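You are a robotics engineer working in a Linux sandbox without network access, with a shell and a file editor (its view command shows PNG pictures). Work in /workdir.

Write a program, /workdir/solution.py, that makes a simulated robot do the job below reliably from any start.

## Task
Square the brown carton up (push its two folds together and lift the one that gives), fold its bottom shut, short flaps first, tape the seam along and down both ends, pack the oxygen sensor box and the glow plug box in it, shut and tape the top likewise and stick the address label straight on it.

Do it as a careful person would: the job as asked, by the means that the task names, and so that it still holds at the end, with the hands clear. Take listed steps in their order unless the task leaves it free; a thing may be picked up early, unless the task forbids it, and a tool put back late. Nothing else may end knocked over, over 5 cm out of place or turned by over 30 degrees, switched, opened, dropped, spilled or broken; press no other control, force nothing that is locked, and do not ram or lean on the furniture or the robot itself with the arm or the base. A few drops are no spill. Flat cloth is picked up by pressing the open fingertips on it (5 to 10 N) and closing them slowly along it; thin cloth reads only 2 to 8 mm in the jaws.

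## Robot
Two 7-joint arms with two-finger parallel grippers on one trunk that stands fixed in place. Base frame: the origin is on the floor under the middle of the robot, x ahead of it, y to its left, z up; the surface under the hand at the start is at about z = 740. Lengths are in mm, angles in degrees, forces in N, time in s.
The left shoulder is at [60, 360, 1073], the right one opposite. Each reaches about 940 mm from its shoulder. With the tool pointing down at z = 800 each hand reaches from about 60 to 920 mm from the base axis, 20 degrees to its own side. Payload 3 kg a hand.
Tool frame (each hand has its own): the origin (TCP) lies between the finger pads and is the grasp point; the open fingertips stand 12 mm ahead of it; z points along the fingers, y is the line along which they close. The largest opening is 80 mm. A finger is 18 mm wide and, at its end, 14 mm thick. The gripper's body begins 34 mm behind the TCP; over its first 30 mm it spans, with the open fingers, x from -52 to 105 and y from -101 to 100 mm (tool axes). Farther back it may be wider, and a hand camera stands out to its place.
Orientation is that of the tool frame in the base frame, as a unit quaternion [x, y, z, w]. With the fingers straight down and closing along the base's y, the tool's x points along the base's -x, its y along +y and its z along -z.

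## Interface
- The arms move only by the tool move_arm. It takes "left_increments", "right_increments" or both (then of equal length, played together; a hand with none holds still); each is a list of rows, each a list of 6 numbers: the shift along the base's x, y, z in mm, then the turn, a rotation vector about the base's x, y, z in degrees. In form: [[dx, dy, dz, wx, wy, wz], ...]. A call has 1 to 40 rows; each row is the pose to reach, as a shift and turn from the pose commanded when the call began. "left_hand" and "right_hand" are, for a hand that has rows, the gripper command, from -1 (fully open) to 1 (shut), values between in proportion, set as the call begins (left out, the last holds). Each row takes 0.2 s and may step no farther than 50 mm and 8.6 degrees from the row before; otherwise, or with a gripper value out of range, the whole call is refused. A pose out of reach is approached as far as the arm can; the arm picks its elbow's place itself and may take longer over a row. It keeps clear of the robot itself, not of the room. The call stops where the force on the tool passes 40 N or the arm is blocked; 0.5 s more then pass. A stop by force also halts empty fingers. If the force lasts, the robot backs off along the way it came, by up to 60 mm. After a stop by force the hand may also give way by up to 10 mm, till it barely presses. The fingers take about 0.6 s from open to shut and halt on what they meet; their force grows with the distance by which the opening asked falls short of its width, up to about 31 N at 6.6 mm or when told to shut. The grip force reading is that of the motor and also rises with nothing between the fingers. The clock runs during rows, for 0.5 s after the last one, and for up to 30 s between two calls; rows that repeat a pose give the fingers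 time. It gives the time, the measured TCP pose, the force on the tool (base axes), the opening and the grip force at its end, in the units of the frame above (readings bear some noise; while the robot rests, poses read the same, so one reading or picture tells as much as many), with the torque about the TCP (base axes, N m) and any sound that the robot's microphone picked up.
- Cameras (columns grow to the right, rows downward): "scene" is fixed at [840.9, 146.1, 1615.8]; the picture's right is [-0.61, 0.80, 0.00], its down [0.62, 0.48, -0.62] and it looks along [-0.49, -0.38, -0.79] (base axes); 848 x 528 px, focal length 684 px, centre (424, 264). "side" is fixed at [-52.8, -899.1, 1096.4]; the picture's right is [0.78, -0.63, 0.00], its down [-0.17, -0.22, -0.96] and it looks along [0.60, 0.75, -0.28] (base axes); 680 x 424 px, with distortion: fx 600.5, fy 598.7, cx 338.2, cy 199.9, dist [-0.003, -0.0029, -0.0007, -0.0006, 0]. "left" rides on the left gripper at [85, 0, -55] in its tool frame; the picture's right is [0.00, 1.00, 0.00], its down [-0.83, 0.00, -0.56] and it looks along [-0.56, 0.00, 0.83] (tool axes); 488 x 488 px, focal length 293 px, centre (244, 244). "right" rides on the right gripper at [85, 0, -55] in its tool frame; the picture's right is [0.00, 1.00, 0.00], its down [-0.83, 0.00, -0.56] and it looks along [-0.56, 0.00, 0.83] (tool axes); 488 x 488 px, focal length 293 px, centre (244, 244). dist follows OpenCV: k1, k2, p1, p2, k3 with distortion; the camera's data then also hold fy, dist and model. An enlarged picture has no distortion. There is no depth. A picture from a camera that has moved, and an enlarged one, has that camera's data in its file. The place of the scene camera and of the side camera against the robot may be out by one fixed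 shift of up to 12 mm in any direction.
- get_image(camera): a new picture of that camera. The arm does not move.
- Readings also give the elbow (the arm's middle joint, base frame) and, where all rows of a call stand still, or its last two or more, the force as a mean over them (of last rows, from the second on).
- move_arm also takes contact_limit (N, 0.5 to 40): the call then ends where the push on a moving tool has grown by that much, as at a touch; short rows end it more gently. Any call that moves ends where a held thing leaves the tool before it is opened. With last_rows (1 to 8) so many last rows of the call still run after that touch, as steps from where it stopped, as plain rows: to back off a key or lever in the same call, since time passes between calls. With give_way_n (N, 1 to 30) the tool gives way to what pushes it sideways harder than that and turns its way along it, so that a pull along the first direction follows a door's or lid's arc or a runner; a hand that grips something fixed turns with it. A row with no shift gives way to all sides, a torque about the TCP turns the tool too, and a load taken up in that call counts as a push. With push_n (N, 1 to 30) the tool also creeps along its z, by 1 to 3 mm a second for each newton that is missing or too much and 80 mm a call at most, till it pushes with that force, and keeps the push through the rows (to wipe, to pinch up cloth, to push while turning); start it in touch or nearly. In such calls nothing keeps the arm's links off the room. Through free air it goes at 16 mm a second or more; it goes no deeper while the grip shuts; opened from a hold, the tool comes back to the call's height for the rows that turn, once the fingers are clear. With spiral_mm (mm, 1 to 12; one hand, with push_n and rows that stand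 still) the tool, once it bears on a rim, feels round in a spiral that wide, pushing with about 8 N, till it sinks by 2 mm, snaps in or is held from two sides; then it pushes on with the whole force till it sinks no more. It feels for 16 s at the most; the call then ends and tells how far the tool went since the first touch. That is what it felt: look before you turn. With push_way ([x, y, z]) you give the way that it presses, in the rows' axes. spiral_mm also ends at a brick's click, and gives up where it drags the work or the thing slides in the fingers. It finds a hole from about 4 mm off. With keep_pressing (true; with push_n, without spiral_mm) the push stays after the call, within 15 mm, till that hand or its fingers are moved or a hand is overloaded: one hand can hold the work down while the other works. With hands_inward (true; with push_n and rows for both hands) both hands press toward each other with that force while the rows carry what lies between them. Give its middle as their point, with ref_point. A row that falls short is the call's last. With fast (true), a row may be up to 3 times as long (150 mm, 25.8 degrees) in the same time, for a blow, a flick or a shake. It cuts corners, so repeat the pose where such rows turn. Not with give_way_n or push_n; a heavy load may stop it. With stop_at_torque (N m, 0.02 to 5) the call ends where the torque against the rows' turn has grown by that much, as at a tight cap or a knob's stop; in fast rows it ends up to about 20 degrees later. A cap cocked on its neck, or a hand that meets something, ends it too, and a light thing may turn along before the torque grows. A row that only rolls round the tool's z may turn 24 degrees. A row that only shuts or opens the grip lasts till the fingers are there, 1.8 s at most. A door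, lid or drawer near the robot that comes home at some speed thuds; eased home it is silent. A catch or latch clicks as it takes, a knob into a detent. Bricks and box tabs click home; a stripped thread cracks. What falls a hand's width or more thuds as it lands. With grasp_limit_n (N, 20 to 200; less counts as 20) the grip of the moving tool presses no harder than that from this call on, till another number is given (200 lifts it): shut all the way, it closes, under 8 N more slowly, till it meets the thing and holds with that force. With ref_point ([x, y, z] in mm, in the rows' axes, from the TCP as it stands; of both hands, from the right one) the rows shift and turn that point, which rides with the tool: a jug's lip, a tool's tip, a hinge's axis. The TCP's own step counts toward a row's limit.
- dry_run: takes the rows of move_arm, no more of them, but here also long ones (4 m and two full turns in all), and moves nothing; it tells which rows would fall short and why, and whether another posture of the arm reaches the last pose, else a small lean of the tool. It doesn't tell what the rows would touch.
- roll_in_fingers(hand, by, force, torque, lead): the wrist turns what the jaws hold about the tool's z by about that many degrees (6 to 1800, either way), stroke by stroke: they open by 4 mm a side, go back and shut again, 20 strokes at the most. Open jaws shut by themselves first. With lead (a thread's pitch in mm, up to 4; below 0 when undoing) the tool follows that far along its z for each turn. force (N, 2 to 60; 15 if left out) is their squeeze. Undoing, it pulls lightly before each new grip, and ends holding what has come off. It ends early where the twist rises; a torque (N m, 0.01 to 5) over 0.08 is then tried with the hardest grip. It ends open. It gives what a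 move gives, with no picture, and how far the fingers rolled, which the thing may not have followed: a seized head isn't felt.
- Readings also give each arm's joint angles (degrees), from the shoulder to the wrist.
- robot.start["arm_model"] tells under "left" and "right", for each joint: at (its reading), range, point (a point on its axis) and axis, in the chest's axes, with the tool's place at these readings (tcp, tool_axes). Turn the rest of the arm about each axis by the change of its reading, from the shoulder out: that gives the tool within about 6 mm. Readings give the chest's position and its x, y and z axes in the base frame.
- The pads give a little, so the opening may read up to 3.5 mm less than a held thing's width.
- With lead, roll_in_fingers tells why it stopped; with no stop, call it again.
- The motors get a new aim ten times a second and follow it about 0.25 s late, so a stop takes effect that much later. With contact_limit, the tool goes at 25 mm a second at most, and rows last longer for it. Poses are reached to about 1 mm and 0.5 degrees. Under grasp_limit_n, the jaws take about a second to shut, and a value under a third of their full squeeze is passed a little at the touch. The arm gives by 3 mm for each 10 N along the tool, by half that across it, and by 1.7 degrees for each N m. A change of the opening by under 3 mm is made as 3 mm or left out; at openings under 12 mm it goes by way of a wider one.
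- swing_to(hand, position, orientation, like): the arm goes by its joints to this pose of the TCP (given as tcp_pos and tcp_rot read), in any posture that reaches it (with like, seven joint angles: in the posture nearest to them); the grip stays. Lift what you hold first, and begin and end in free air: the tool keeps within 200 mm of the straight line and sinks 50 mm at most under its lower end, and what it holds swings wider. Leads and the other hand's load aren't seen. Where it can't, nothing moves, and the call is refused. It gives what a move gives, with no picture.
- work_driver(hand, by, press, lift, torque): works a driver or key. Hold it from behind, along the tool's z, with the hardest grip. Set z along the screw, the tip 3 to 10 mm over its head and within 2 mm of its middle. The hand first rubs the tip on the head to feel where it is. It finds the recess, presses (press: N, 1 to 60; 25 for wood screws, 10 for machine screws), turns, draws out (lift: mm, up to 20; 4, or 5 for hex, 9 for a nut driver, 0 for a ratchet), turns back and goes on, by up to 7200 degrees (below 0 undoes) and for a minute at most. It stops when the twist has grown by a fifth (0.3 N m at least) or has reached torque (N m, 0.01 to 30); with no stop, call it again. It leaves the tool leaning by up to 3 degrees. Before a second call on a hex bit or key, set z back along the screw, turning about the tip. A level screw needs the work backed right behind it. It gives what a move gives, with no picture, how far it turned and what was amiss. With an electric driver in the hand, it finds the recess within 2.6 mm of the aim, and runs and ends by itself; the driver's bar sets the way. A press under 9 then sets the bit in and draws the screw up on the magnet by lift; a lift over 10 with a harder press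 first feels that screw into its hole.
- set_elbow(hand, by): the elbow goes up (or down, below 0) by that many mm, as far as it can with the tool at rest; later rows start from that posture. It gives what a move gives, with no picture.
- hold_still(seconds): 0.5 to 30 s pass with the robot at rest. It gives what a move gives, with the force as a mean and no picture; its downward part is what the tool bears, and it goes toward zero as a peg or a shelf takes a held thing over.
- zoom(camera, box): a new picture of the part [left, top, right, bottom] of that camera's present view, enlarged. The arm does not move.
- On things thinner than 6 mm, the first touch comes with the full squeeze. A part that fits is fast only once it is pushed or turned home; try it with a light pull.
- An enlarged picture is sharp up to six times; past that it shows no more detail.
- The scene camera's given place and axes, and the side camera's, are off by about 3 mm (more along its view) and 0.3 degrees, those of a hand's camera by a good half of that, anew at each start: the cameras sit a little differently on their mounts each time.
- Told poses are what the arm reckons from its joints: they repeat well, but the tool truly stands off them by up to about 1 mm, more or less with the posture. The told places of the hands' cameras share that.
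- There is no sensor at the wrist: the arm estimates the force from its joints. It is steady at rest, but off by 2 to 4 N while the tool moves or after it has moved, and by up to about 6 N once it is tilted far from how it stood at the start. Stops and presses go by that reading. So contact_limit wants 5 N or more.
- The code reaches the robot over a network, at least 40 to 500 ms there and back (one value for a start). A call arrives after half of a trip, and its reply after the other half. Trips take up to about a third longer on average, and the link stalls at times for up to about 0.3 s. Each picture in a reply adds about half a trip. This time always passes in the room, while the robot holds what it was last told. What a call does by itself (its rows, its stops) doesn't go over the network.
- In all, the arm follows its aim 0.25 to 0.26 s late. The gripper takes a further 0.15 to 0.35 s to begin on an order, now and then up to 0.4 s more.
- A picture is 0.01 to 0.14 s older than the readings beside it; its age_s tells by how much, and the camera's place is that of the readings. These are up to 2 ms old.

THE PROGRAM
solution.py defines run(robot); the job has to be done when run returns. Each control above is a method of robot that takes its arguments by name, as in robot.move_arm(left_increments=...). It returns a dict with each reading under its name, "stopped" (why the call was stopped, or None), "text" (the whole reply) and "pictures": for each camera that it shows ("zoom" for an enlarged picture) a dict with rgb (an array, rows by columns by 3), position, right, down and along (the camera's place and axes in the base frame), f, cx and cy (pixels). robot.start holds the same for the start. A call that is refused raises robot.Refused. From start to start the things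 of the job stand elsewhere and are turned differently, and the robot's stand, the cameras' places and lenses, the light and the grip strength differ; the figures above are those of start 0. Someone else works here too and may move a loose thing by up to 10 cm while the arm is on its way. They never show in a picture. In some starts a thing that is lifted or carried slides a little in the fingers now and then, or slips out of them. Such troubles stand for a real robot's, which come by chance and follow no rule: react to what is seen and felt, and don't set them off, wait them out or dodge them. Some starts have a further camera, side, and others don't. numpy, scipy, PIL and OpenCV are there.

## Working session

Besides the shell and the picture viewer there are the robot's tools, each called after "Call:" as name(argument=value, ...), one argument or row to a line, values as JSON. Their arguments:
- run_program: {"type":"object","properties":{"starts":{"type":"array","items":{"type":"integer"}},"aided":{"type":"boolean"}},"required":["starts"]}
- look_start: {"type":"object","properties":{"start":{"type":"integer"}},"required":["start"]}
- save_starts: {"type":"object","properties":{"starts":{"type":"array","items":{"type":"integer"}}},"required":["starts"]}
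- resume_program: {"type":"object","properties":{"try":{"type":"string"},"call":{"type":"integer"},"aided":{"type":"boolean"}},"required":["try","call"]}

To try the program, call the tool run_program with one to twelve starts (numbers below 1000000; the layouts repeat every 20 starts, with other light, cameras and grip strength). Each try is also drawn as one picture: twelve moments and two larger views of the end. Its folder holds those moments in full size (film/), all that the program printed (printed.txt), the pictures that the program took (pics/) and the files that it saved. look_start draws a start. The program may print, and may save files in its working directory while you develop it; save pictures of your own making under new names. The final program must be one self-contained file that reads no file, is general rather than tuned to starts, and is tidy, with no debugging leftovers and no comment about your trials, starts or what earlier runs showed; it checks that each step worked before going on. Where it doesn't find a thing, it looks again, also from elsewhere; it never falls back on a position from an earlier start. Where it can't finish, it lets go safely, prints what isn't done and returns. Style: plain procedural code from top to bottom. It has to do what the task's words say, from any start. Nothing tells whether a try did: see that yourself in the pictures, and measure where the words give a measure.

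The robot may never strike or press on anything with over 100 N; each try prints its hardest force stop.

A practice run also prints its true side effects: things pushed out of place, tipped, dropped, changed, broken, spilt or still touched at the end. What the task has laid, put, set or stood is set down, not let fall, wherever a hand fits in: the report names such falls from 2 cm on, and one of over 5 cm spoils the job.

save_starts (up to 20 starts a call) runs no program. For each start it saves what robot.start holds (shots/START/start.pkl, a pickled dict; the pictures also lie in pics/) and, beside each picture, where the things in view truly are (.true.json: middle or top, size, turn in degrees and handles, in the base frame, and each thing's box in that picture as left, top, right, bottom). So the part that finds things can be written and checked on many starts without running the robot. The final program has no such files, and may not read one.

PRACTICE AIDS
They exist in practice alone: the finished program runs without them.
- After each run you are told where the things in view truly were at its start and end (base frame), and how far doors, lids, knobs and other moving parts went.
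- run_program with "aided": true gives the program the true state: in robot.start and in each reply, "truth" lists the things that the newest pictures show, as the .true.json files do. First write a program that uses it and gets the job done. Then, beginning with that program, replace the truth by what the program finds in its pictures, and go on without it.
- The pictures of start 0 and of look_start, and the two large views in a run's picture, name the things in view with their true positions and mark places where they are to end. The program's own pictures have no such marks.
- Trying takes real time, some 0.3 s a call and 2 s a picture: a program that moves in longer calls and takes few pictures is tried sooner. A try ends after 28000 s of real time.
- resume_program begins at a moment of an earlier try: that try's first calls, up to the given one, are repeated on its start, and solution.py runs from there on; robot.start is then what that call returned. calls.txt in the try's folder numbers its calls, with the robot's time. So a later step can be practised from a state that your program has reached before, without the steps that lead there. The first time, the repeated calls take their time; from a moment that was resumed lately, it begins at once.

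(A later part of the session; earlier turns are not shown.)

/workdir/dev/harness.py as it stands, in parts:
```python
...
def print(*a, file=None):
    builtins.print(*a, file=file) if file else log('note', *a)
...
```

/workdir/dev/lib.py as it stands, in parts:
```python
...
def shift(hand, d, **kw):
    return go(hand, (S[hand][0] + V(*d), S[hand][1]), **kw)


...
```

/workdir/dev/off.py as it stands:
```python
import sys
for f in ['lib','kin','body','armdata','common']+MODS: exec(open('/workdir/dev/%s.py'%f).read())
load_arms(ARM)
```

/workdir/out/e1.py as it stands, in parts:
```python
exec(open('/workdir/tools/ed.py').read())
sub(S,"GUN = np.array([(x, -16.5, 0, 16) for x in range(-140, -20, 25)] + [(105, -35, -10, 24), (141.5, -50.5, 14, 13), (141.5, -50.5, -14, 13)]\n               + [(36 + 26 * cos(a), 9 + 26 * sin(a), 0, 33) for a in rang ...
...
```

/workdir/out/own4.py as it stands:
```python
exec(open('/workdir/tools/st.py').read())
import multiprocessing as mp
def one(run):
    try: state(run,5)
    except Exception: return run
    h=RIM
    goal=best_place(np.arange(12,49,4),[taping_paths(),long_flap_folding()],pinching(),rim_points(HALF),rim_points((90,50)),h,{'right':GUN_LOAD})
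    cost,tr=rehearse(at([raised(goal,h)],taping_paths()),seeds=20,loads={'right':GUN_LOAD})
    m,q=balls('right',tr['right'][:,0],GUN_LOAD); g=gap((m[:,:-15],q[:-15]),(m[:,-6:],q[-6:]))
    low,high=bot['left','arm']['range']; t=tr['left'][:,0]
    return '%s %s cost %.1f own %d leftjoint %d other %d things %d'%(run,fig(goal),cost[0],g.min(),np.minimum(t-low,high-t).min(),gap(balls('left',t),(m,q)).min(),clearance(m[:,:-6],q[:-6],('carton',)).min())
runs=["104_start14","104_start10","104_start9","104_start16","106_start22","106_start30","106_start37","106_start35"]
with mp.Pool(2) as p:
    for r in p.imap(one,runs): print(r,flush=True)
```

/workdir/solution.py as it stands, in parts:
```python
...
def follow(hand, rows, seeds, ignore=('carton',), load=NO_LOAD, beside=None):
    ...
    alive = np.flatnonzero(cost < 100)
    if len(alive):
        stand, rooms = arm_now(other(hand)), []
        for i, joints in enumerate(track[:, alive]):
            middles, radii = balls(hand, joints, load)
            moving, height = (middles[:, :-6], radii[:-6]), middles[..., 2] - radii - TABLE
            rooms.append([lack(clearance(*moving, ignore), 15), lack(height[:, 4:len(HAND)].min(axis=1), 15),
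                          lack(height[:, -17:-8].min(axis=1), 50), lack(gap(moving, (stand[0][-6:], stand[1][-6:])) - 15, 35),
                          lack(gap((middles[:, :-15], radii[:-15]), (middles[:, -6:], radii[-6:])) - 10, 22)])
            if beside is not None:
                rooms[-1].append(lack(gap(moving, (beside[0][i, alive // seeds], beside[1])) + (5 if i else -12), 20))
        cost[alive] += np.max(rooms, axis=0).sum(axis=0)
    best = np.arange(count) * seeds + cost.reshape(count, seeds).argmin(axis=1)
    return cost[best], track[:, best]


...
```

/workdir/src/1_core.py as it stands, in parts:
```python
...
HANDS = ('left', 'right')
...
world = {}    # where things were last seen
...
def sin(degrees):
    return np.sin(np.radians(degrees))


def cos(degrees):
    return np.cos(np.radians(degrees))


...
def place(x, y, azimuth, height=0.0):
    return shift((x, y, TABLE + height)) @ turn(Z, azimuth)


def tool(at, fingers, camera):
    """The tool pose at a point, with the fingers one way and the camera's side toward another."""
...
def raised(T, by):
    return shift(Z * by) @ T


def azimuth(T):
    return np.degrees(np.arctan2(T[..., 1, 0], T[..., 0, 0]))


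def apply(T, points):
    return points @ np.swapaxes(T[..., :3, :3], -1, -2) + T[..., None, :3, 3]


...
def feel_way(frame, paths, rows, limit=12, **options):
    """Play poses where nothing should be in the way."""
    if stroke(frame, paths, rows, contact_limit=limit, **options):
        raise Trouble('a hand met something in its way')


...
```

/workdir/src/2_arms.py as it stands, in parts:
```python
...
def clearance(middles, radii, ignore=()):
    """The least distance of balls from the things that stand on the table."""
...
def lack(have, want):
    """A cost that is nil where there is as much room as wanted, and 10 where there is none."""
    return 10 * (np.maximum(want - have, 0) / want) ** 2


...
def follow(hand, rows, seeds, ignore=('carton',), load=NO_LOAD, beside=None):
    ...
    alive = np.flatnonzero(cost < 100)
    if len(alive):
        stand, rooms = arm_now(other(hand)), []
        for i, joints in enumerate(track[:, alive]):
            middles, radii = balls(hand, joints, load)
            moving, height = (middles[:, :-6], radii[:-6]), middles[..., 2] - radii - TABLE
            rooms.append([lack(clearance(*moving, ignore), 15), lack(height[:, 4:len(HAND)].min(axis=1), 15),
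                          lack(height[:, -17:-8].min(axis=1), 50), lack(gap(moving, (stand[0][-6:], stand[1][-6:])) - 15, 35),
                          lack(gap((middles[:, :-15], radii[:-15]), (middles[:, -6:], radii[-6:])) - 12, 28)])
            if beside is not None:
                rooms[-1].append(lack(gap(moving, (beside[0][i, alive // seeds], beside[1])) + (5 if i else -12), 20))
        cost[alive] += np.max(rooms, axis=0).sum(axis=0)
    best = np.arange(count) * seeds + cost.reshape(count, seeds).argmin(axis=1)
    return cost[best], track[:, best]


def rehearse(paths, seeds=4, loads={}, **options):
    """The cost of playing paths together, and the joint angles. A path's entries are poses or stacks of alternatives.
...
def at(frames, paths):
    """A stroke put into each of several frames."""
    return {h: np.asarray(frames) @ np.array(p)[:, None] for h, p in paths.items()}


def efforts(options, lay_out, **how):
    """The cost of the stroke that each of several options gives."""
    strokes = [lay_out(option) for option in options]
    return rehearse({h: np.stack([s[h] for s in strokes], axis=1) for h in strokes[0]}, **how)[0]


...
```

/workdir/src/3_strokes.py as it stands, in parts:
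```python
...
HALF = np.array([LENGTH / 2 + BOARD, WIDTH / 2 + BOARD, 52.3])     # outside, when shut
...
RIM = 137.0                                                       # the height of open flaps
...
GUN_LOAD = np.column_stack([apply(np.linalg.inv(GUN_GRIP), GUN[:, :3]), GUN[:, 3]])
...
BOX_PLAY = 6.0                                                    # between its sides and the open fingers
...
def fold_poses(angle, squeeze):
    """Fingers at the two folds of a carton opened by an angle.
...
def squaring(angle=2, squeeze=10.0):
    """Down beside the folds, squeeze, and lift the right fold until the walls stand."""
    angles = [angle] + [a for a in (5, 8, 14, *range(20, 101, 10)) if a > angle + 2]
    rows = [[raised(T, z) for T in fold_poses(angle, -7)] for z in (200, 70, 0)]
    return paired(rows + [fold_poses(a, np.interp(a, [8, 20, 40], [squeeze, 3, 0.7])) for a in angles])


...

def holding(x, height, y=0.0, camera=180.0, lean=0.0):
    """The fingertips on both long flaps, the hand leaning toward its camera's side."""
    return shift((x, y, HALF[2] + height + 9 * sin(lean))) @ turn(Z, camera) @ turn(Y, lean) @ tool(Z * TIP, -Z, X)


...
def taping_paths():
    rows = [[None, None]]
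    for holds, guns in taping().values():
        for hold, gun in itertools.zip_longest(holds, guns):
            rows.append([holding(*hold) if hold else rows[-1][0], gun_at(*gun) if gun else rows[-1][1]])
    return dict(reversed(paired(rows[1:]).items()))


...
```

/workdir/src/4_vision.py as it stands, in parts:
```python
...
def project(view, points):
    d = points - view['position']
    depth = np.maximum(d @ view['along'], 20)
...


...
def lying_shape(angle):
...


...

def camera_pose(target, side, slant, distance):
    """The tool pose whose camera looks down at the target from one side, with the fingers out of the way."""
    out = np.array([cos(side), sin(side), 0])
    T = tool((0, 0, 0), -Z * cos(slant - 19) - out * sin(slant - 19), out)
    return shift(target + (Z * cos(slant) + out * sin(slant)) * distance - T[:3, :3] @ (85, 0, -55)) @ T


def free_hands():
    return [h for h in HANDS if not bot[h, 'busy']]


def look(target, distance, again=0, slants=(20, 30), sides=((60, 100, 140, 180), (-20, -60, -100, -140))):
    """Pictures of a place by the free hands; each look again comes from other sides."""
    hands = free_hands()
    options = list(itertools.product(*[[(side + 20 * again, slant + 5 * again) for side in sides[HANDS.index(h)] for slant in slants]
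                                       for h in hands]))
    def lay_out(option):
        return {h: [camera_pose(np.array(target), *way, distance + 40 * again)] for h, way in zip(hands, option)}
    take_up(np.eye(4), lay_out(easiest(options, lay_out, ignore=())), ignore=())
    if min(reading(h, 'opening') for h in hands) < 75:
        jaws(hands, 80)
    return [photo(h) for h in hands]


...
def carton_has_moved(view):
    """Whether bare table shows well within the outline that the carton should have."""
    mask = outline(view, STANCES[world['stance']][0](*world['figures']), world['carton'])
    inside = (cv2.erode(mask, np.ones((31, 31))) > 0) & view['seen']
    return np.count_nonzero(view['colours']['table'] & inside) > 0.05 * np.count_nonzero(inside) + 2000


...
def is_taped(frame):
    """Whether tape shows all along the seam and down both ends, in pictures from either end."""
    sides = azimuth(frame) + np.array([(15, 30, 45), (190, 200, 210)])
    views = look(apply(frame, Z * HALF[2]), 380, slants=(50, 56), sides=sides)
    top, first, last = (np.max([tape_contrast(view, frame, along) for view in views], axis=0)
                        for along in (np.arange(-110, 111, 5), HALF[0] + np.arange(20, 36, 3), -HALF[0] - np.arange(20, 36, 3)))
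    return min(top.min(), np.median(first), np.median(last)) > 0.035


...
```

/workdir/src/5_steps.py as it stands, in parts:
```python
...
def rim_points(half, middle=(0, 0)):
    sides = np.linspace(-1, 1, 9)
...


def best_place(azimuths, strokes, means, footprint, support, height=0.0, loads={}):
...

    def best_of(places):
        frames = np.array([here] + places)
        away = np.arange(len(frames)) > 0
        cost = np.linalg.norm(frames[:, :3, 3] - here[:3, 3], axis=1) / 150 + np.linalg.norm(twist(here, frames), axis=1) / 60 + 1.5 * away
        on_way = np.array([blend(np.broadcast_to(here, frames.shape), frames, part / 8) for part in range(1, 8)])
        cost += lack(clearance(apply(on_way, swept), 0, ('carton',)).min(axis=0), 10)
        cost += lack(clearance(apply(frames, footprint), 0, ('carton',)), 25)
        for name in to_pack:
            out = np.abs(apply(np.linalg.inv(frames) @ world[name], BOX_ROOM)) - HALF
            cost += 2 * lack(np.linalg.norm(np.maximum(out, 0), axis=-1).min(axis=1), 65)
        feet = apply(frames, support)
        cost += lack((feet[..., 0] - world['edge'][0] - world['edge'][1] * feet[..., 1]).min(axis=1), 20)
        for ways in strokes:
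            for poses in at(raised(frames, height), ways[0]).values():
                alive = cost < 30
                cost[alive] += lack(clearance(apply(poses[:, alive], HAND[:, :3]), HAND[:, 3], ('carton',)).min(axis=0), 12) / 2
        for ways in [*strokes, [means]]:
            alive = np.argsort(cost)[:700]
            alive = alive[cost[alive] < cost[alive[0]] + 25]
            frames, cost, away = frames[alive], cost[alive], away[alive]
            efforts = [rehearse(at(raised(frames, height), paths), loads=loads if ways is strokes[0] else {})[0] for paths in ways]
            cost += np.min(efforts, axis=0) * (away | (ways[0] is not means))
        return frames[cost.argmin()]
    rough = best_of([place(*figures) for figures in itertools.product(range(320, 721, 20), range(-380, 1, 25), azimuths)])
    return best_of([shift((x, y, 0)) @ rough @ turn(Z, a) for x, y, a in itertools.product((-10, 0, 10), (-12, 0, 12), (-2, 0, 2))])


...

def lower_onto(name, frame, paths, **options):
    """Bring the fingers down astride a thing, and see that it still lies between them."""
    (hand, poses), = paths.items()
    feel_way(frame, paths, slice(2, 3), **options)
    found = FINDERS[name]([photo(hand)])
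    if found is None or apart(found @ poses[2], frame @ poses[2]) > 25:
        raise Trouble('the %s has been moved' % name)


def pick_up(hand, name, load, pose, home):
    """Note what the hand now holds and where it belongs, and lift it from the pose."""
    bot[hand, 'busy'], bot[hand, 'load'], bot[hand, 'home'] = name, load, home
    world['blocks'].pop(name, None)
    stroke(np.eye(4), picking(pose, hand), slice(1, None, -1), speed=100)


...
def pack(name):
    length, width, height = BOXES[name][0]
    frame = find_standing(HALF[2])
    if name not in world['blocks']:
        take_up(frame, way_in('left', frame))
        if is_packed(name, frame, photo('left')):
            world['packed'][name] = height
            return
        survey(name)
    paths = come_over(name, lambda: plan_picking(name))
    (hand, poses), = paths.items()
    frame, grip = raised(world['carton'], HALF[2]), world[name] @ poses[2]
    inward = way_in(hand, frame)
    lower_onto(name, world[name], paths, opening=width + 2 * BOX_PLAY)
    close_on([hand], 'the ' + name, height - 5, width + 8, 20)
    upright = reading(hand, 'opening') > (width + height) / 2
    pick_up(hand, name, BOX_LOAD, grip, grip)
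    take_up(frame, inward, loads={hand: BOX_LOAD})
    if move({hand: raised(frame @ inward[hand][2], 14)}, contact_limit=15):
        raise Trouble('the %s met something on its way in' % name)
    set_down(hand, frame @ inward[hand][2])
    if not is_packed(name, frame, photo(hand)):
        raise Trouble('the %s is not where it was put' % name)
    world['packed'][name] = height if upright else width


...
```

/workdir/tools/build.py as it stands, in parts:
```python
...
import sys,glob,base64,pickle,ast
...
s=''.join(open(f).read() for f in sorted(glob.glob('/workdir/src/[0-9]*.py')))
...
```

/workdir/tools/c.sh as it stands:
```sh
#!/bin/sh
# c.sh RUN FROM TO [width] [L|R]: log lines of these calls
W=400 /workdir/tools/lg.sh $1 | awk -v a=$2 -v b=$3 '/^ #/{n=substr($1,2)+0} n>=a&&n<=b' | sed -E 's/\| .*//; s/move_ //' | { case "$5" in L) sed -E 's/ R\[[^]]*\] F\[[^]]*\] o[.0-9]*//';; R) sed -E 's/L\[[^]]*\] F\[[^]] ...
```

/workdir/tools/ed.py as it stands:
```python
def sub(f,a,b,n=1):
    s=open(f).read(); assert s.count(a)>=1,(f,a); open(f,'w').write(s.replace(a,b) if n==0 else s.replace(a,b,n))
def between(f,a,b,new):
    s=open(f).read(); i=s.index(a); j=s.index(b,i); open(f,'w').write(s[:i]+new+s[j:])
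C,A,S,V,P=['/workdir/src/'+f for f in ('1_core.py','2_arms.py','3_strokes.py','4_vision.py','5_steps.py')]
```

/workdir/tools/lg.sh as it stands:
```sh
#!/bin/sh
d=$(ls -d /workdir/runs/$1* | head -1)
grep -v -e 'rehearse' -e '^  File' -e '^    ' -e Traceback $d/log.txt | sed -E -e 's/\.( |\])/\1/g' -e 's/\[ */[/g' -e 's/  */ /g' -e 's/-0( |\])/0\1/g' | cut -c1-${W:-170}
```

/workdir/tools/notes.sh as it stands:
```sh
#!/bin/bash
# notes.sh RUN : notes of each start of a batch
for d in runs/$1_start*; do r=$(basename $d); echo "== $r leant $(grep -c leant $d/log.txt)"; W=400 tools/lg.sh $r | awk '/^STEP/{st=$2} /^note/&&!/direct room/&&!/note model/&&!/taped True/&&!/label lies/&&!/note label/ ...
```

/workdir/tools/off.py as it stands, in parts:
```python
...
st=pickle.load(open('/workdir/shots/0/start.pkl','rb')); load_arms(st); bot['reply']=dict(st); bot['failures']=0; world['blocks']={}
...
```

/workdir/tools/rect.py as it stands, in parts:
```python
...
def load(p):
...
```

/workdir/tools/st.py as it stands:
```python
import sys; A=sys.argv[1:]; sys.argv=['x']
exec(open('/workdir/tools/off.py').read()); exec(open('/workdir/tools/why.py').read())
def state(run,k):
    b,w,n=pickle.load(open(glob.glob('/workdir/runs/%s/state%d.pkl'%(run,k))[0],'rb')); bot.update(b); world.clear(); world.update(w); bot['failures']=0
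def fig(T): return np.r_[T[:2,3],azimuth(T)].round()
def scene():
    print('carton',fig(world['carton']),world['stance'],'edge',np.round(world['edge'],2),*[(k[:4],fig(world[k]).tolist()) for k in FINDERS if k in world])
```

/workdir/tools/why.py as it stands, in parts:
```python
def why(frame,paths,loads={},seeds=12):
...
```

```bash
cd /workdir; cat > out/own6.py <<'EOF'
exec(open('/workdir/tools/st.py').read())
import multiprocessing as mp
base=taping
P=[(420,-205,44),(420,-240,42),(410,-215,48),(440,-180,48),(400,-165,54),(450,-130,48)]
def one(cand):
    c,lean,mw=cand
    state('112_start39',5)
    def tp():
        t=base()
        for k in ('start','astride','hold'): t[k]=([(*t[k][0][0],0,c,lean)],t[k][1])
        t['make way']=([(-90,45,0,c,lean),(-90,90,220,mw)],[]); return t
    globals()['taping']=tp
    F=np.array([place(*p) for p in P])
    return cand,rehearse(at(raised(F,RIM),taping_paths()),loads={'right':GUN_LOAD},seeds=8)[0].round(1)
with mp.Pool(2) as p:
    for r in p.map(one,list(itertools.product((155,168,180,192),(-12,0,12),(110,))),1): print(*r)
state('112_start39',5)
for p in P[1:4]: print(p); why(raised(place(*p),RIM),taping_paths(),{'right':GUN_LOAD})
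EOF
OMP_NUM_THREADS=1 python3 out/own6.py | cut -c1-140
```

```text
(155, -12, 110) [30.5 31.3 33.9 30.5 32.3 30.5]
(155, 0, 110) [ 1.8  7.1  9.3 17.   5.9 14.3]
(155, 12, 110) [ 79.5  68.2  72.5 160.5  95.2 190.5]
(168, -12, 110) [22.8 23.6 26.2 22.8 24.7 22.8]
(168, 0, 110) [ 1.8  7.6 10.7 18.1  8.  14.3]
(168, 12, 110) [ 72.   55.8  56.2 147.2  85.  198.9]
(180, -12, 110) [11.4 12.2 15.2 11.3 13.7 11.3]
(180, 0, 110) [ 7.8 15.  26.7 29.2 21.7 17.9]
(180, 12, 110) [ 63.4  40.2  50.3 127.5  72.8 192.3]
(192, -12, 110) [ 3.4  4.  12.4  6.6 14.7  5.3]
(192, 0, 110) [23.8 33.5 51.4 69.4 51.2 41.9]
(192, 12, 110) [ 53.2  47.7 127.9 191.8  96.2 166.3]
(420, -240, 42)
cost 16.6
  right rows 45 joint4 23@39 jump 20 things 79@5 handz 139@38 armz 279@38 stand 496@44 own 52@36 other 15@0
  left rows 45 joint7 7@2 jump 24 things 96@18 handz 203@31 armz 308@31 stand 40@21 own 218@26 other 14@22
(410, -215, 48)
cost 26.7
  right rows 45 joint4 25@39 jump 20 things 61@5 handz 139@38 armz 279@38 stand 504@44 own 63@36 other 12@0
  left rows 45 joint7 6@0 jump 20 things 80@16 handz 203@31 armz 309@31 stand 30@21 own 175@26 other 7@22
(440, -180, 48)
cost 29.2
  right rows 45 joint4 25@39 jump 20 things 54@5 handz 139@38 armz 278@38 stand 507@44 own 69@38 other 7@0
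  left rows 45 joint7 4@2 jump 22 things 94@23 handz 203@31 armz 309@31 stand 74@21 own 178@26 other 7@0
```

```bash
cd /workdir; W=230 tools/lg.sh 112_start39 | awk '/^STEP 1/,/#42 /' | grep -vE 'rehearse|swing' | cut -c1-190 | tail -22; grep -h '^hover' runs/1{04,06,12}_start*/log.txt | awk '{r=($5-2)/($4+1); if (r>0.02) printf "%s:%d/%d ",$3,$(NF),$(NF-1)}' | fold -w 200; echo;  grep -h '^hover' runs/1{04,06,12}_start*/log.txt | awk '{r=($NF-2)/($(NF-1)+1); if (r>0.02) printf "%s:%.3f ",$3,r}'
```

```text
hover left shut 184 0
 #601 move_ L[597 -115 1006] F[0 1 0] o20 R[566 -257 1053] F[0 1 1] o0.4 ([6, -13, 10, 146, 70, 14, 9], 241, 21) gap31 
 #602 move_ L[598 -115 877] F[-1 2 0] o20 R[566 -257 958] F[0 -1 2] o0.4 ([8, 0, 8, 141, 108, 11, -29], 257, 21) gap37 
 #603 move_ L[598 -115 857] F[-1 3 5] o20 R[566 -257 948] F[0 2 1] o0.4 ([8, 2, 8, 140, 111, 11, -33], 256, 21) gap33 
 #604 move_ L[598 -115 857] F[0 3 5] o20 R[542 -272 876] F[0 3 2] o0.4 gap20 
 #605 move_ L[598 -115 857] F[0 3 5] o20 R[542 -272 875] F[-1 1 3] o24.4 gap21 
 #606 move_ L[598 -115 857] F[0 2 4] o20 R[499 -299 869] F[0 2 1] o24.4 
 #607 move_ L[598 -115 1006] F[1 2 0] o20 R[491 -305 1004] F[0 2 0] o24.4 
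STEP 18 smooth the label call 607 t 1604.3
 #610 move_ L[482 514 1206] F[1 2 0] o20 R[609 -231 948] F[0 1 -1] o24.4 
 #611 move_ L[482 514 1206] F[0 2 0] o20 R[608 -231 865] F[0 0 2] o24.4 
 #612 move_ L[482 514 1206] F[0 2 0] o20 R[558 -262 865] F[0 1 0] o27.2 
 #613 move_ L[482 514 1206] F[0 1 0] o20 R[534 -278 865] F[0 0 -1] o27.2 
 #614 move_ L[482 514 1206] F[0 2 0] o20 R[534 -278 988] F[0 1 1] o27.2 
 #617 move_ L[560 -183 1092] F[-1 2 0] o20 R[559 -324 1093] F[0 1 2] o27.2 
 #618 move_ L[560 -183 1092] F[-1 2 1] o80 R[559 -324 1093] F[0 1 1] o79.7 
 fit [571.6 -252.8 31.2] q0.98 0.2s
note label [0.3 -40.5 -0.7] [572.0, -254.0, 845.0] -59.0 true front [505.0, -146.0, 792.0] yaw 31.0 tilt 90 mid [551 -220 792]
note the label lies 1 degrees off straight
 #622 move_ L[560 -183 1092] F[-1 2 1] o80 R[559 -324 1093] F[0 1 1] o79.7 
 #623 move_ L[560 -183 1092] F[-1 2 1] o80 R[559 -324 1093] F[0 1 1] o79.7 
DONE to 18 call 625 MB 379 cpu 474
bottom:0/162 bottom:0/165 bottom:0/114 bottom:0/119 bottom:0/156 bottom:0/169 bottom:0/192 bottom:0/196 bottom:0/215 bottom:0/176 bottom:7/189 bottom:0/96 bottom:0/101 bottom:0/169 bottom:0/165 bottom
:0/121 bottom:0/117 bottom:0/165 bottom:0/160 bottom:0/193 bottom:0/196 bottom:0/212 bottom:0/218 bottom:0/216 bottom:0/175 bottom:0/176 bottom:0/99 bottom:0/100 on:0/66 on:0/69 on:0/65 on:0/67 on:0/6
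8 on:0/69 on:0/67 bottom:0/159 bottom:0/157 bottom:0/116 bottom:0/121 bottom:0/169 bottom:0/171 bottom:0/194 bottom:0/196 bottom:0/215 bottom:0/98 bottom:0/100 on:0/66 bottom:0/168 bottom:0/165 bottom
:0/114 bottom:0/119 bottom:0/154 bottom:0/170 bottom:0/193 bottom:0/195 bottom:1/230 bottom:0/174 bottom:0/176 bottom:0/98 bottom:0/101 on:0/65 bottom:0/167 bottom:0/158 bottom:0/118 bottom:0/117 bott
om:0/189 bottom:0/190 bottom:0/194 bottom:0/195 bottom:0/216 bottom:0/174 bottom:0/175 bottom:0/97 bottom:0/100 on:0/68 lying:12/409 bottom:0/169 bottom:0/167 bottom:0/112 bottom:0/121 bottom:0/161 bo
ttom:0/163 bottom:0/192 bottom:0/195 bottom:2/211 bottom:0/174 bottom:0/176 bottom:0/100 bottom:0/98 on:0/66 bottom:0/167 bottom:0/169 bottom:0/121 bottom:0/115 bottom:0/165 bottom:0/167 bottom:0/191 
bottom:0/194 bottom:0/216 bottom:0/173 bottom:0/175 bottom:0/104 bottom:1/101 on:0/67 bottom:0/163 bottom:0/162 bottom:0/114 bottom:0/121 bottom:0/169 bottom:0/176 bottom:0/194 bottom:0/194 bottom:0/2
16 bottom:0/178 bottom:0/181 bottom:0/96 bottom:2/107 on:0/66 bottom:0/168 bottom:0/163 bottom:0/115 bottom:0/117 bottom:0/161 bottom:0/167 bottom:0/194 bottom:0/194 bottom:0/260 bottom:0/176 bottom:0
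/178 bottom:0/98 bottom:0/101 on:0/51 bottom:0/165 bottom:0/163 bottom:0/118 bottom:0/118 bottom:0/164 bottom:0/162 bottom:0/194 bottom:0/195 bottom:0/256 bottom:0/175 bottom:0/177 bottom:0/98 bottom:
0/100 on:0/70 bottom:0/170 bottom:0/168 bottom:0/117 bottom:0/118 bottom:0/160 bottom:0/169 bottom:0/194 bottom:0/195 bottom:0/255 bottom:0/175 bottom:0/177 bottom:0/99 bottom:0/99 on:0/67 bottom:0/16
9 bottom:0/165 bottom:0/125 bottom:0/115 bottom:0/165 bottom:0/163 bottom:0/192 bottom:0/195 bottom:0/257 bottom:0/177 bottom:0/168 bottom:0/97 bottom:0/102 on:0/49 bottom:0/169 bottom:0/163 bottom:0/
118 bottom:0/114 bottom:0/161 bottom:0/167 bottom:0/194 bottom:0/196 bottom:0/264 bottom:0/176 bottom:0/177 bottom:0/98 bottom:0/100 on:0/67 bottom:0/169 bottom:0/170 bottom:0/119 bottom:0/116 bottom:
0/169 bottom:0/181 bottom:0/193 bottom:0/194 bottom:0/254 bottom:0/176 bottom:0/176 bottom:0/99 bottom:0/99 on:0/67 bottom:0/165 bottom:0/161 bottom:0/116 bottom:0/117 bottom:0/156 bottom:0/169 bottom
:0/194 bottom:0/194 bottom:0/258 bottom:0/175 bottom:0/176 bottom:0/98 bottom:0/99 on:0/68 bottom:0/160 bottom:0/161 bottom:0/115 bottom:0/119 bottom:0/163 bottom:0/163 bottom:0/194 bottom:0/195 botto
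m:0/214 bottom:0/176 bottom:0/176 bottom:0/99 bottom:0/99 on:0/49 bottom:0/164 bottom:0/160 bottom:0/120 bottom:0/113 bottom:0/162 bottom:0/165 bottom:0/193 bottom:0/194 bottom:0/255 bottom:0/176 bott
om:0/177 bottom:0/100 bottom:0/101 on:0/68 bottom:0/168 bottom:0/166 bottom:0/120 bottom:0/118 bottom:0/164 bottom:0/163 bottom:0/194 bottom:0/194 bottom:0/259 bottom:0/176 bottom:0/177 bottom:0/98 bo
ttom:0/100 on:0/52 upright:12/196 bottom:0/167 bottom:0/163 bottom:0/120 bottom:0/117 bottom:0/191 bottom:0/191 bottom:0/191 bottom:0/197 bottom:0/266 bottom:0/175 bottom:0/177 bottom:0/98 bottom:0/98
 on:0/50 bottom:0/167 bottom:0/168 bottom:0/114 bottom:0/116 bottom:0/161 bottom:0/168 bottom:0/192 bottom:0/196 bottom:0/266 bottom:0/176 bottom:0/180 bottom:0/98 bottom:0/99 on:0/68 bottom:0/168 bot
tom:0/166 bottom:0/124 bottom:0/116 bottom:0/164 bottom:0/165 bottom:0/194 bottom:0/195 bottom:0/255 bottom:0/176 bottom:0/175 bottom:0/96 bottom:0/100 on:0/54 bottom:0/159 bottom:0/159 bottom:0/114 b
ottom:0/120 bottom:0/189 bottom:0/193 bottom:0/193 bottom:0/195 bottom:0/265 bottom:0/162 bottom:0/166 bottom:0/117 bottom:0/120 bottom:0/165 bottom:0/164 bottom:0/191 bottom:0/195 bottom:0/268 bottom
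:0/98 bottom:0/102 on:0/61 bottom:0/164 bottom:0/160 bottom:0/117 bottom:0/116 bottom:0/161 bottom:0/166 bottom:0/192 bottom:0/195 bottom:0/255 bottom:0/177 bottom:0/179 bottom:0/98 bottom:0/99 on:0/6
8 bottom:0/168 bottom:0/165 bottom:0/121 bottom:0/117 bottom:0/164 bottom:0/162 bottom:0/194 bottom:0/195 bottom:0/257 bottom:0/176 bottom:0/176 bottom:0/98 bottom:0/99 on:0/61 
bottom:0.026 lying:0.024 upright:0.051 
```

```bash
cd /workdir; tools/c.sh 112_start39 26 41 175 | grep -vE 'rehearse|swing'
```

```text
 #26 L[483 -224 927] F[0 0 0] o50 R[536 -452 929] F[-1 2 -2] o50.1 gap33 
 #29 L[473 -134 1225] F[1 0 0] o50 R[622 -379 1254] F[-1 0 0] o50.1 
 #30 L[473 -134 1225] F[1 1 0] o80 R[622 -379 1254] F[-1 0 0] o80.0 
 fit [485.2 -256.9 94.2 0 ] q0.97 1.1s
 carton lying [485.2 -256.9 94.2] [0] true front [487.0, -257.0, 742.0] yaw -86.0 tilt 0 mid [493.5 -341.5 747 ] lw=2
 #35 L[474 -122 954] F[0 1 0] o80 R[508 -562 954] F[1 1 0] o80.0 
hover left lying 179 0
hover right lying 180 0
 #38 L[474 -122 823] F[0 1 1] o40 R[508 -562 824] F[-1 2 0] o40.0 
 #39 L[476 -120 761] F[-2 8 15] o40 R[508 -561 754] F[0 1 0] o40.0 
 #40 L[478 -136 761] F[-1 10 17] o40 R[507 -545 755] F[0 -1 0] o40.0 
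 #41 L[478 -138 761] F[0 11 15] o40 R[506 -542 834] F[0 1 -1] o40.0 
```

```bash
cd /workdir; grep -E '^ *3[4-8][^0-9]' runs/112_start39/calls.txt | cut -c1-150; ls runs/112_start39/pics | grep png | sed -n 5,22p | tr '\n' ' '; for d in runs/1{04,06,12}_start*; do awk '/^STEP 1 /,/^STEP 2 /' $d/log.txt | grep -E 'move_ L\[[^]]* 7[56][0-9]\.\].* o40 R' | head -1 | sed -E 's/.*L\[([^]]*)\] F\[([^]]*)\].*R\[([^]]*)\] F\[([^]]*)\].*/\2 |\4/' | tr -s ' .' ' ' | tr '\n' ';'; done
```

```text
34 93.9 s swing_to
35 94.8 s move_arm
36 95.0 s get_image
37 95.7 s get_image
38 98.0 s move_arm
005_left.png 006_right.png 011_left.png 012_right.png 018_left.png 019_right.png 024_left.png 025_right.png 039_left.png 040_right.png 045_left.png 046_right.png 073_left.png 074_right.png 079_left.png 080_right.png 085_left.png 086_right.png 0 1 0 | 0 -0 2 ;-1 2 1 | 1 -0 -1 ;2 1 1 |0 1 1 ;-2 1 -2 |-2 -1 -2 ; 1 -1 1 |-1 -0 -1 ;-1 2 1 |-2 0 4 ;-2 -0 1 |1 0 1 ;-1 1 3 | 2 -1 2 ; 0 -1 0 | 0 -2 0 ; 0 -1 -0 |-1 0 -0 ;2 1 1 | 1 -0 -2 ;2 1 0 |-0 1 3 ; 2 -1 -3 |-1 1 -0 ; 1 -2 1 | 0 -1 1 ;-1 -1 1 |-1 1 0 ;0 0 1 |-1 -3 -1 ; 0 -0 2 |-1 -0 0 ;1 1 0 |0 1 1 ;-0 1 2 |0 1 0 ; 2 -2 1 | 1 1 -0 ;2 1 0 |1 0 0 ;-1 0 0 |-1 0 0 ;-0 0 -0 |-0 -0 1 ;-1 -0 3 |-2 0 0 ;-2 8 15 |-0 1 0 ;
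```

```bash
cd /workdir; cat > out/ov.py <<'EOF'
import json
exec(open('/workdir/tools/st.py').read())
ims=[]
for n in ('045_left','046_right'):
    v={k:np.array(x) if isinstance(x,list) else x for k,x in json.load(open('runs/112_start39/pics/%s.json'%n)).items()}; im=cv2.imread('runs/112_start39/pics/%s.png'%n)
    f=place(485.2,-256.9,94.2)
    px=project(v,apply(f,lying_shape(2)[0])); cv2.polylines(im,[cv2.convexHull(px.round().astype(np.int32))],True,(0,255,0),1); ims.append(im)
cv2.imwrite('/tmp/t.png',np.hstack(ims))
EOF
python3 out/ov.py
```

```text
(no output)
```

View /tmp/t.png

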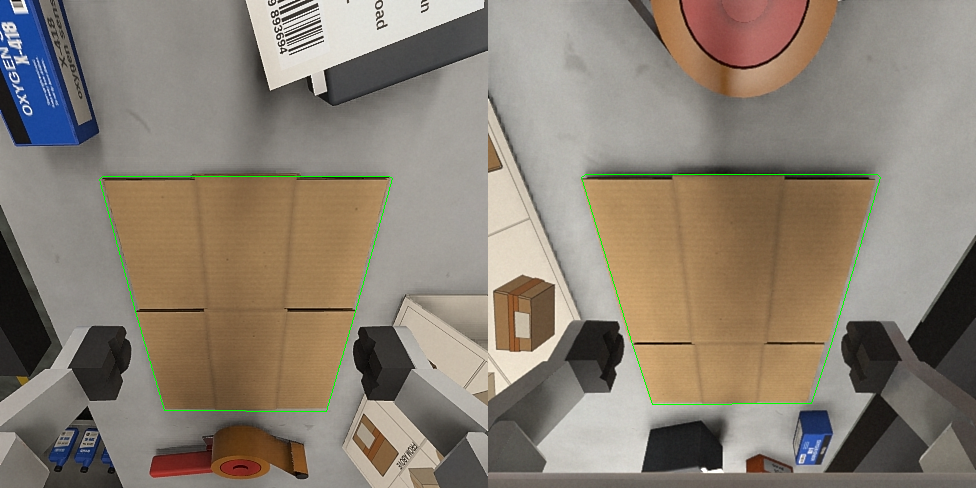

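```bash
cd /workdir; cat > /tmp/e.py <<'EOF'
exec(open('/workdir/tools/ed.py').read())
sub(S, "fold_poses(angle, -7)", "fold_poses(angle, -11)")
sub(V, "> 0.05 * np.count_nonzero(inside) + 2000", "> 0.08 * np.count_nonzero(inside) + 2000")
between(P, "def lower_onto(", "def pick_up(", "")
sub(P, "    lower_onto(name, world[name], paths, opening=width + 2 * BOX_PLAY)\n", "    feel_way(world[name], paths, slice(2, 3), opening=width + 2 * BOX_PLAY)\n")
sub(S, "y=0.0, camera=180.0, lean=0.0", "y=0.0, camera=162.0, lean=0.0")
sub(A, "radii[-6:])) - 10, 22)])", "radii[-6:])) - 12, 28)])")
between(V, "def camera_pose(", "def free_hands", '''def camera_pose(target, side, slant, distance, aim):
    """The tool pose whose camera looks down at the target from one side, the fingers pointing past it by the angle aim."""
    out = np.array([cos(side), sin(side), 0])
    T = tool((0, 0, 0), -Z * cos(slant - aim) - out * sin(slant - aim), out)
    return shift(target + (Z * cos(slant) + out * sin(slant)) * distance - T[:3, :3] @ (85, 0, -55)) @ T


''')
sub(V, "sides=((60, 100, 140, 180), (-20, -60, -100, -140))):", "sides=((60, 100, 140, 180), (-20, -60, -100, -140)), aim=19):")
sub(V, "*way, distance + 40 * again)]", "*way, distance + 40 * again, aim)]")
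sub(V, "np.array([(15, 30, 45), (190, 200, 210)])", "np.array([(10, 22, 34), (190, 200, 210)])")
sub(V, "380, slants=(50, 56), sides=sides)", "360, slants=(50, 56), sides=sides, aim=36)")
EOF
python3 /tmp/e.py; python3 tools/build.py retry=1 >/dev/null; cat > out/tview.py <<'EOF'
exec(open('/workdir/tools/st.py').read())
def test(frame,tag):
    target=apply(frame,Z*HALF[2]).ravel()
    sides=azimuth(frame)+np.array([(10,22,34),(190,200,210)])
    options=list(itertools.product(*[[(s,sl) for s in sides[i] for sl in (50,56)] for i in range(2)]))
    lay=lambda op:{hh:[camera_pose(target,*w,360,36)] for hh,w in zip(HANDS,op)}
    c=efforts(options,lay,ignore=()); b=options[c.argmin()]
    print(tag,'%.1f L%d/%d R%d/%d'%(c.min(),b[0][0]-azimuth(frame),b[0][1],b[1][0]-azimuth(frame)-180,b[1][1]),end=' | ')
for d in sorted(glob.glob('/workdir/runs/1[01][24]_start*')):
  run=d.split('/')[-1]
  for k,h in ((7,RIM),(15,HALF[2])):
    try: state(run,k)
    except Exception: continue
    test(raised(world['carton'],h),run[-2:])
state('112_start34',6)
for p in ((600,-218,13),(615,-225,12),(620,-143,17)):
    for h in (RIM,HALF[2]): test(raised(place(*p),h),'far')
# where the samples fall in the picture
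for side,sl in ((10,50),(34,50),(34,56),(10,56)):
    T=camera_pose(Z*HALF[2],side,sl,360,36); R=T[:3,:3]
    v=dict(position=apply(T,np.array([[85,0,-55.]]))[0],right=R@(0,1,0),down=R@(-.83,0,-.56),along=R@(-.56,0,.83),f=293,cx=0,cy=0)
    print('\n',side,sl,project(v,np.array([(-110,52,52.3),(-110,-52,52.3),(110,52,52.3),(123.5,-52,17)])).round().tolist())
EOF
python3 out/tview.py
```

```text
t1 0.2 L34/56 R20/56 | 10 0.2 L21/56 R30/50 | 12 0.3 L10/56 R20/50 | 14 287.3 L34/50 R30/50 | 14 0.2 L34/56 R30/56 | 16 0.2 L34/56 R30/56 | 19 0.2 L34/56 R30/50 | 19 0.3 L21/56 R20/50 | t4 0.2 L10/56 R30/56 | t4 0.3 L10/56 R20/50 | t5 0.2 L34/56 R30/50 | t9 0.2 L34/56 R30/50 | t9 0.3 L34/56 R20/50 | 20 0.2 L34/50 R10/50 | 20 0.4 L34/56 R30/50 | 27 0.3 L33/50 R10/50 | 27 0.4 L21/56 R30/50 | 29 0.2 L22/56 R10/50 | 29 0.2 L34/56 R30/50 | 32 0.2 L22/56 R10/50 | 32 0.4 L34/56 R30/50 | 37 0.2 L34/56 R30/56 | 37 0.2 L34/56 R30/56 | 38 0.2 L10/56 R20/50 | 39 0.2 L22/56 R10/50 | 39 0.2 L34/56 R20/50 | far 483.4 L34/50 R30/50 | far 274.7 L34/50 R30/50 | far 677.8 L34/50 R30/50 | far 465.7 L34/50 R20/56 | far 160.8 L34/50 R30/56 | far 0.2 L34/56 R30/56 | 
 10 50 [[-47.0, 53.0], [21.0, 60.0], [-34.0, -71.0], [71.0, -87.0]]

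 34 50 [[-75.0, 39.0], [-12.0, 61.0], [20.0, -74.0], [100.0, -56.0]]

 34 56 [[-75.0, 35.0], [-12.0, 53.0], [21.0, -65.0], [102.0, -54.0]]

 10 56 [[-47.0, 47.0], [21.0, 53.0], [-35.0, -62.0], [73.0, -83.0]]
```

```bash
cd /workdir; sed -i 's/\[(10,22,34),(190/[(12,26,40),(190/; s/360,36)/330,52)/g; s/((10,50),(34,50),(34,56),(10,56))/((12,50),(40,50),(40,56))/; s#1\[01\]\[24\]_start\*#112_start3*#' out/tview.py; python3 out/tview.py
```

```text
32 0.3 L40/56 R30/50 | 32 0.4 L40/56 R20/50 | 37 0.3 L40/56 R30/56 | 37 0.3 L26/56 R30/56 | 38 0.2 L26/56 R30/56 | 39 0.3 L40/56 R30/50 | 39 0.3 L40/56 R30/50 | far 16.9 L40/56 R30/56 | far 0.3 L40/56 R30/56 | far 257.3 L40/56 R30/56 | far 26.5 L40/56 R30/56 | far 0.3 L40/56 R30/56 | far 5.2 L40/56 R30/50 | 
 12 50 [[-59.0, 148.0], [22.0, 157.0], [-33.0, 2.0], [78.0, -10.0]]

 40 50 [[-95.0, 125.0], [-24.0, 157.0], [36.0, 2.0], [112.0, 29.0]]

 40 56 [[-94.0, 121.0], [-23.0, 148.0], [37.0, 11.0], [115.0, 31.0]]
```

```bash
cd /workdir; cat > /tmp/e.py <<'EOF'
exec(open('/workdir/tools/ed.py').read())
between(V, "def camera_pose(", "def free_hands", '''def camera_pose(target, side, slant, distance):
    """The tool pose whose camera looks down at the target from one side, with the fingers out of the way."""
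    out = np.array([cos(side), sin(side), 0])
    T = tool((0, 0, 0), -Z * cos(slant - 19) - out * sin(slant - 19), out)
    return shift(target + (Z * cos(slant) + out * sin(slant)) * distance - T[:3, :3] @ (85, 0, -55)) @ T


''')
between(V, "def look(", "    def lay_out(option):\n        return {h: [camera_pose", '''def look(target, distance, again=0, slants=(20, 30), sides=[{'left': (60, 100, 140, 180), 'right': (-20, -60, -100, -140)}]):
    """Pictures of a place by the free hands, from one of several sets of sides; each look again comes from elsewhere."""
    hands = free_hands()
    options = [option for some in sides for option in
               itertools.product(*[[(side + 20 * again, slant + 5 * again) for side in some[h] for slant in slants] for h in hands])]

''')
sub(V, "*way, distance + 40 * again, aim)]", "*way, distance + 40 * again)]")
sub(V, "    sides = azimuth(frame) + np.array([(10, 22, 34), (190, 200, 210)])\n", """    ahead, aside = azimuth(frame), np.array([10, 20, 30])
    sides = [{'left': ahead + aside, 'right': ahead + 180 + aside}, {'left': ahead + 180 - aside, 'right': ahead - aside}]
""")
sub(V, "360, slants=(50, 56), sides=sides, aim=36)", "380, slants=(50, 56), sides=sides)")
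EOF
python3 /tmp/e.py; python3 tools/build.py retry=1 >/dev/null; grep -n -A14 "^def look(" src/4_vision.py; cat > out/tview.py <<'EOF'
exec(open('/workdir/tools/st.py').read())
def test(frame,tag):
    target=apply(frame,Z*HALF[2]).ravel()
    ahead, aside = azimuth(frame), np.array([10, 20, 30])
    sides = [{'left': ahead + aside, 'right': ahead + 180 + aside}, {'left': ahead + 180 - aside, 'right': ahead - aside}]
    options=[o for s in sides for o in itertools.product(*[[(a,sl) for a in s[h] for sl in (50,56)] for h in HANDS])]
    lay=lambda op:{hh:[camera_pose(target,*w,380)] for hh,w in zip(HANDS,op)}
    c=efforts(options,lay,ignore=()); b=options[c.argmin()]
    print(tag,'%.1f L%d/%d R%d/%d'%(c.min(),b[0][0]-azimuth(frame),b[0][1],b[1][0]-azimuth(frame),b[1][1]),end=' | ')
state('112_start34',6)
for p in ((600,-218,13),(615,-225,12),(620,-143,17),(650,-200,20),(560,-260,30),(520,-290,25),(550,-160,30)):
    for h in (RIM,HALF[2]): test(raised(place(*p),h),p[0])
EOF
python3 out/tview.py; sed -i 's#^runs=.*#runs=["112_start34","104_start10","104_start9","104_start16","106_start22","106_start30","112_start37","106_start35","112_start39","112_start38"]#' out/own4.py; OMP_NUM_THREADS=1 timeout 560 python3 out/own4.py
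```

```text
292:def look(target, distance, again=0, slants=(20, 30), sides=[{'left': (60, 100, 140, 180), 'right': (-20, -60, -100, -140)}]):
293-    """Pictures of a place by the free hands, from one of several sets of sides; each look again comes from elsewhere."""
294-    hands = free_hands()
295-    options = [option for some in sides for option in
296-               itertools.product(*[[(side + 20 * again, slant + 5 * again) for side in some[h] for slant in slants] for h in hands])]
297-
298-    def lay_out(option):
299-        return {h: [camera_pose(np.array(target), *way, distance + 40 * again)] for h, way in zip(hands, option)}
300-    take_up(np.eye(4), lay_out(easiest(options, lay_out, ignore=())), ignore=())
301-    if min(reading(h, 'opening') for h in hands) < 75:
302-        jaws(hands, 80)
303-    return [photo(h) for h in hands]
304-
305-
306-FINDERS = {'tape gun': find_gun, 'feeder': find_feeder, 'leaflet': find_leaflet,
600 940.8 L30/50 R200/50 | 600 694.2 L30/50 R210/50 | 615 1147.3 L30/50 R200/50 | 615 892.1 L30/50 R210/50 | 620 669.4 L30/50 R210/56 | 620 401.6 L30/50 R210/56 | 650 961.6 L30/50 R200/50 | 650 710.3 L30/50 R200/50 | 560 0.3 L30/56 R190/50 | 560 0.3 L30/56 R190/50 | 520 0.3 L30/56 R190/50 | 520 0.4 L30/56 R210/50 | 550 0.2 L20/56 R200/50 | 550 0.2 L20/56 R200/50 | 112_start34 [ 590. -218.   12.] cost 7.8 own 33 leftjoint 26 other 31 things 86
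104_start10 [ 450. -192.   38.] cost 7.2 own 18 leftjoint 22 other 29 things 94
104_start9 [ 400. -168.   50.] cost 1.6 own 45 leftjoint 9 other 28 things 110
104_start16 [ 400. -168.   50.] cost 1.8 own 45 leftjoint 9 other 28 things 116
106_start22 [ 420. -218.   40.] cost 1.9 own 30 leftjoint 21 other 31 things 54
106_start30 [ 440. -155.   44.] cost 4.7 own 27 leftjoint 14 other 25 things 89
112_start37 [ 580. -168.   16.] cost 8.5 own 35 leftjoint 43 other 31 things 90
106_start35 [ 400. -168.   50.] cost 1.8 own 45 leftjoint 9 other 28 things 121
112_start39 [ 420. -193.   42.] cost 3.7 own 24 leftjoint 17 other 31 things 56
112_start38 [ 400. -168.   50.] cost 1.5 own 45 leftjoint 9 other 28 things 93
```

```bash
cd /workdir; cat > out/tview.py <<'EOF'
exec(open('/workdir/tools/st.py').read())
def cp(target, side, slant, distance,aim):
    out = np.array([cos(side), sin(side), 0])
    T = tool((0, 0, 0), -Z * cos(slant - aim) - out * sin(slant - aim), out)
    return shift(target + (Z * cos(slant) + out * sin(slant)) * distance - T[:3, :3] @ (85, 0, -55)) @ T
def test(frame,k,dist,aim):
    target=apply(frame,Z*HALF[2]).ravel()
    ahead, aside = azimuth(frame), np.array([10, 22, 34])
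    s = [{'left': ahead + aside, 'right': ahead + 180 + aside}, {'left': ahead + 180 - aside, 'right': ahead - aside}][k]
    options=list(itertools.product(*[[(a,sl) for a in s[h] for sl in (50,56)] for h in HANDS]))
    lay=lambda op:{hh:[cp(target,*w,dist,aim)] for hh,w in zip(HANDS,op)}
    return efforts(options,lay,ignore=()).min()
state('112_start34',6)
P=((600,-218,13),(615,-225,12),(620,-143,17),(650,-200,20),(560,-260,30),(520,-290,25),(550,-160,30),(420,-200,42),(400,-168,50))
for k,dist,aim in ((1,340,45),(1,360,36),(0,340,45)):
    print(k,dist,aim,[round(test(raised(place(*p),h),k,dist,aim)) for p in P for h in (RIM,HALF[2])])
EOF
python3 out/tview.py
```

```text
1 340 45 [0, 0, 0, 0, 0, 0, 403, 4, 146, 42, 64, 8, 3, 0, 62, 2, 73, 4]
1 360 36 [114, 0, 484, 0, 454, 131, 715, 554, 377, 293, 249, 141, 286, 73, 259, 91, 289, 106]
0 340 45 [338, 91, 519, 353, 0, 0, 422, 204, 0, 0, 0, 0, 0, 0, 0, 0, 0, 0]
```

```bash
cd /workdir; cat > /tmp/e.py <<'EOF'
exec(open('/workdir/tools/ed.py').read())
between(V, "def camera_pose(", "def free_hands", '''def camera_pose(target, side, slant, distance, aim):
    """The tool pose whose camera looks down at the target from one side, the fingers pointing short of it by the angle aim."""
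    out = np.array([cos(side), sin(side), 0])
    T = tool((0, 0, 0), -Z * cos(slant - aim) - out * sin(slant - aim), out)
    return shift(target + (Z * cos(slant) + out * sin(slant)) * distance - T[:3, :3] @ (85, 0, -55)) @ T


''')
sub(V, "-100, -140)}]):", "-100, -140)}], aim=19):")
sub(V, "*way, distance + 40 * again)]", "*way, distance + 40 * again, aim)]")
sub(V, "np.array([10, 20, 30])", "np.array([10, 22, 34])")
sub(V, "380, slants=(50, 56), sides=sides)", "330, slants=(50, 56), sides=sides, aim=45)")
EOF
python3 /tmp/e.py; python3 tools/build.py retry=1 >/dev/null; cat > out/own2.py <<'EOF'
exec(open('/workdir/tools/st.py').read())
for run in ('112_start39','104_start10'):
    state(run,5); scene(); h=RIM
    F=np.array([place(x,y,a) for x in range(400,481,10) for y in range(-242,-140,12) for a in (38,40,42,44,46)])
    c1=rehearse(at(raised(F,h),taping_paths()),loads={'right':GUN_LOAD})[0]
    c4=lack(clearance(apply(F,rim_points(HALF)),0,('carton',)),25)
    feet=apply(F,rim_points((90,50))); c5=lack((feet[...,0]-world['edge'][0]-world['edge'][1]*feet[...,1]).min(axis=1),20)
    for i in np.argsort(c1+c5+c4)[:5]: print(fig(F[i]),np.round([c1[i],c4[i],c5[i]],1))
EOF
python3 out/own2.py
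```

```text
carton [ 491. -237.   49.] bottom up edge [228.   0.] ('tape', [476.0, -691.0, 17.0]) ('feed', [545.0, 10.0, 24.0]) ('leaf', [797.0, -478.0, 4.0]) ('oxyg', [314.0, -47.0, -84.0]) ('glow', [365.0, 129.0, -38.0])
[ 410. -194.   46.] [4.5 0.2 0. ]
[ 420. -182.   44.] [3.6 1.3 0. ]
[ 420. -194.   42.] [5. 0. 0.]
[ 410. -194.   44.] [4.9 0.1 0. ]
[ 410. -206.   44.] [5.2 0.  0. ]
carton [ 463. -182.   81.] bottom up edge [332.   0.] ('tape', [537.0, -642.0, 24.0]) ('feed', [721.0, -31.0, -22.0]) ('leaf', [873.0, -358.0, -4.0]) ('oxyg', [509.0, 28.0, -41.0]) ('glow', [554.0, 187.0, -22.0])
[ 450. -158.   42.] [10.5  0.2  0.1]
[ 450. -170.   40.] [10.8  0.   0.2]
[ 440. -158.   44.] [8.6 0.  3.3]
[ 440. -170.   42.] [8.3 0.  3.8]
[ 450. -182.   40.] [12.2  0.   0.2]
```

```bash
cd /workdir; cat > /tmp/e.py <<'EOF'
exec(open('/workdir/tools/ed.py').read())
sub(P, "    def best_of(places):", "    def best_of(places, seeds):")
sub(P, "efforts = [rehearse(at(raised(frames, height), paths), loads=loads if ways is strokes[0] else {})[0] for paths in ways]\n            cost += np.min(efforts, axis=0)",
       "costs = [rehearse(at(raised(frames, height), paths), seeds, loads if ways is strokes[0] else {})[0] for paths in ways]\n            cost += np.min(costs, axis=0)")
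sub(P, "range(-380, 1, 25), azimuths)])", "range(-380, 1, 25), azimuths)], 4)")
sub(P, "itertools.product((-10, 0, 10), (-12, 0, 12), (-2, 0, 2))])", "itertools.product((-10, 0, 10), range(-24, 25, 12), (-3, 0, 3))], 10)")
EOF
python3 /tmp/e.py; python3 tools/build.py retry=1 >/dev/null; OMP_NUM_THREADS=1 timeout 560 python3 out/own4.py
```

```text
112_start34 [ 590. -206.   12.] cost 9.7 own 33 leftjoint 27 other 33 things 84
104_start10 [ 450. -204.   39.] cost 3.8 own 32 leftjoint 23 other 25 things 99
104_start9 [ 410. -192.   45.] cost 1.0 own 36 leftjoint 14 other 30 things 115
104_start16 [ 410. -192.   45.] cost 1.1 own 36 leftjoint 14 other 30 things 114
106_start22 [ 420. -230.   40.] cost 2.0 own 35 leftjoint 20 other 28 things 54
106_start30 [ 450. -179.   41.] cost 4.6 own 29 leftjoint 19 other 24 things 89
112_start37 [ 570. -156.   19.] cost 6.8 own 33 leftjoint 40 other 31 things 95
106_start35 [ 410. -192.   45.] cost 1.1 own 36 leftjoint 14 other 30 things 115
112_start39 [ 420. -205.   43.] cost 1.3 own 40 leftjoint 18 other 28 things 58
112_start38 [ 410. -192.   45.] cost 1.0 own 36 leftjoint 14 other 30 things 113
```

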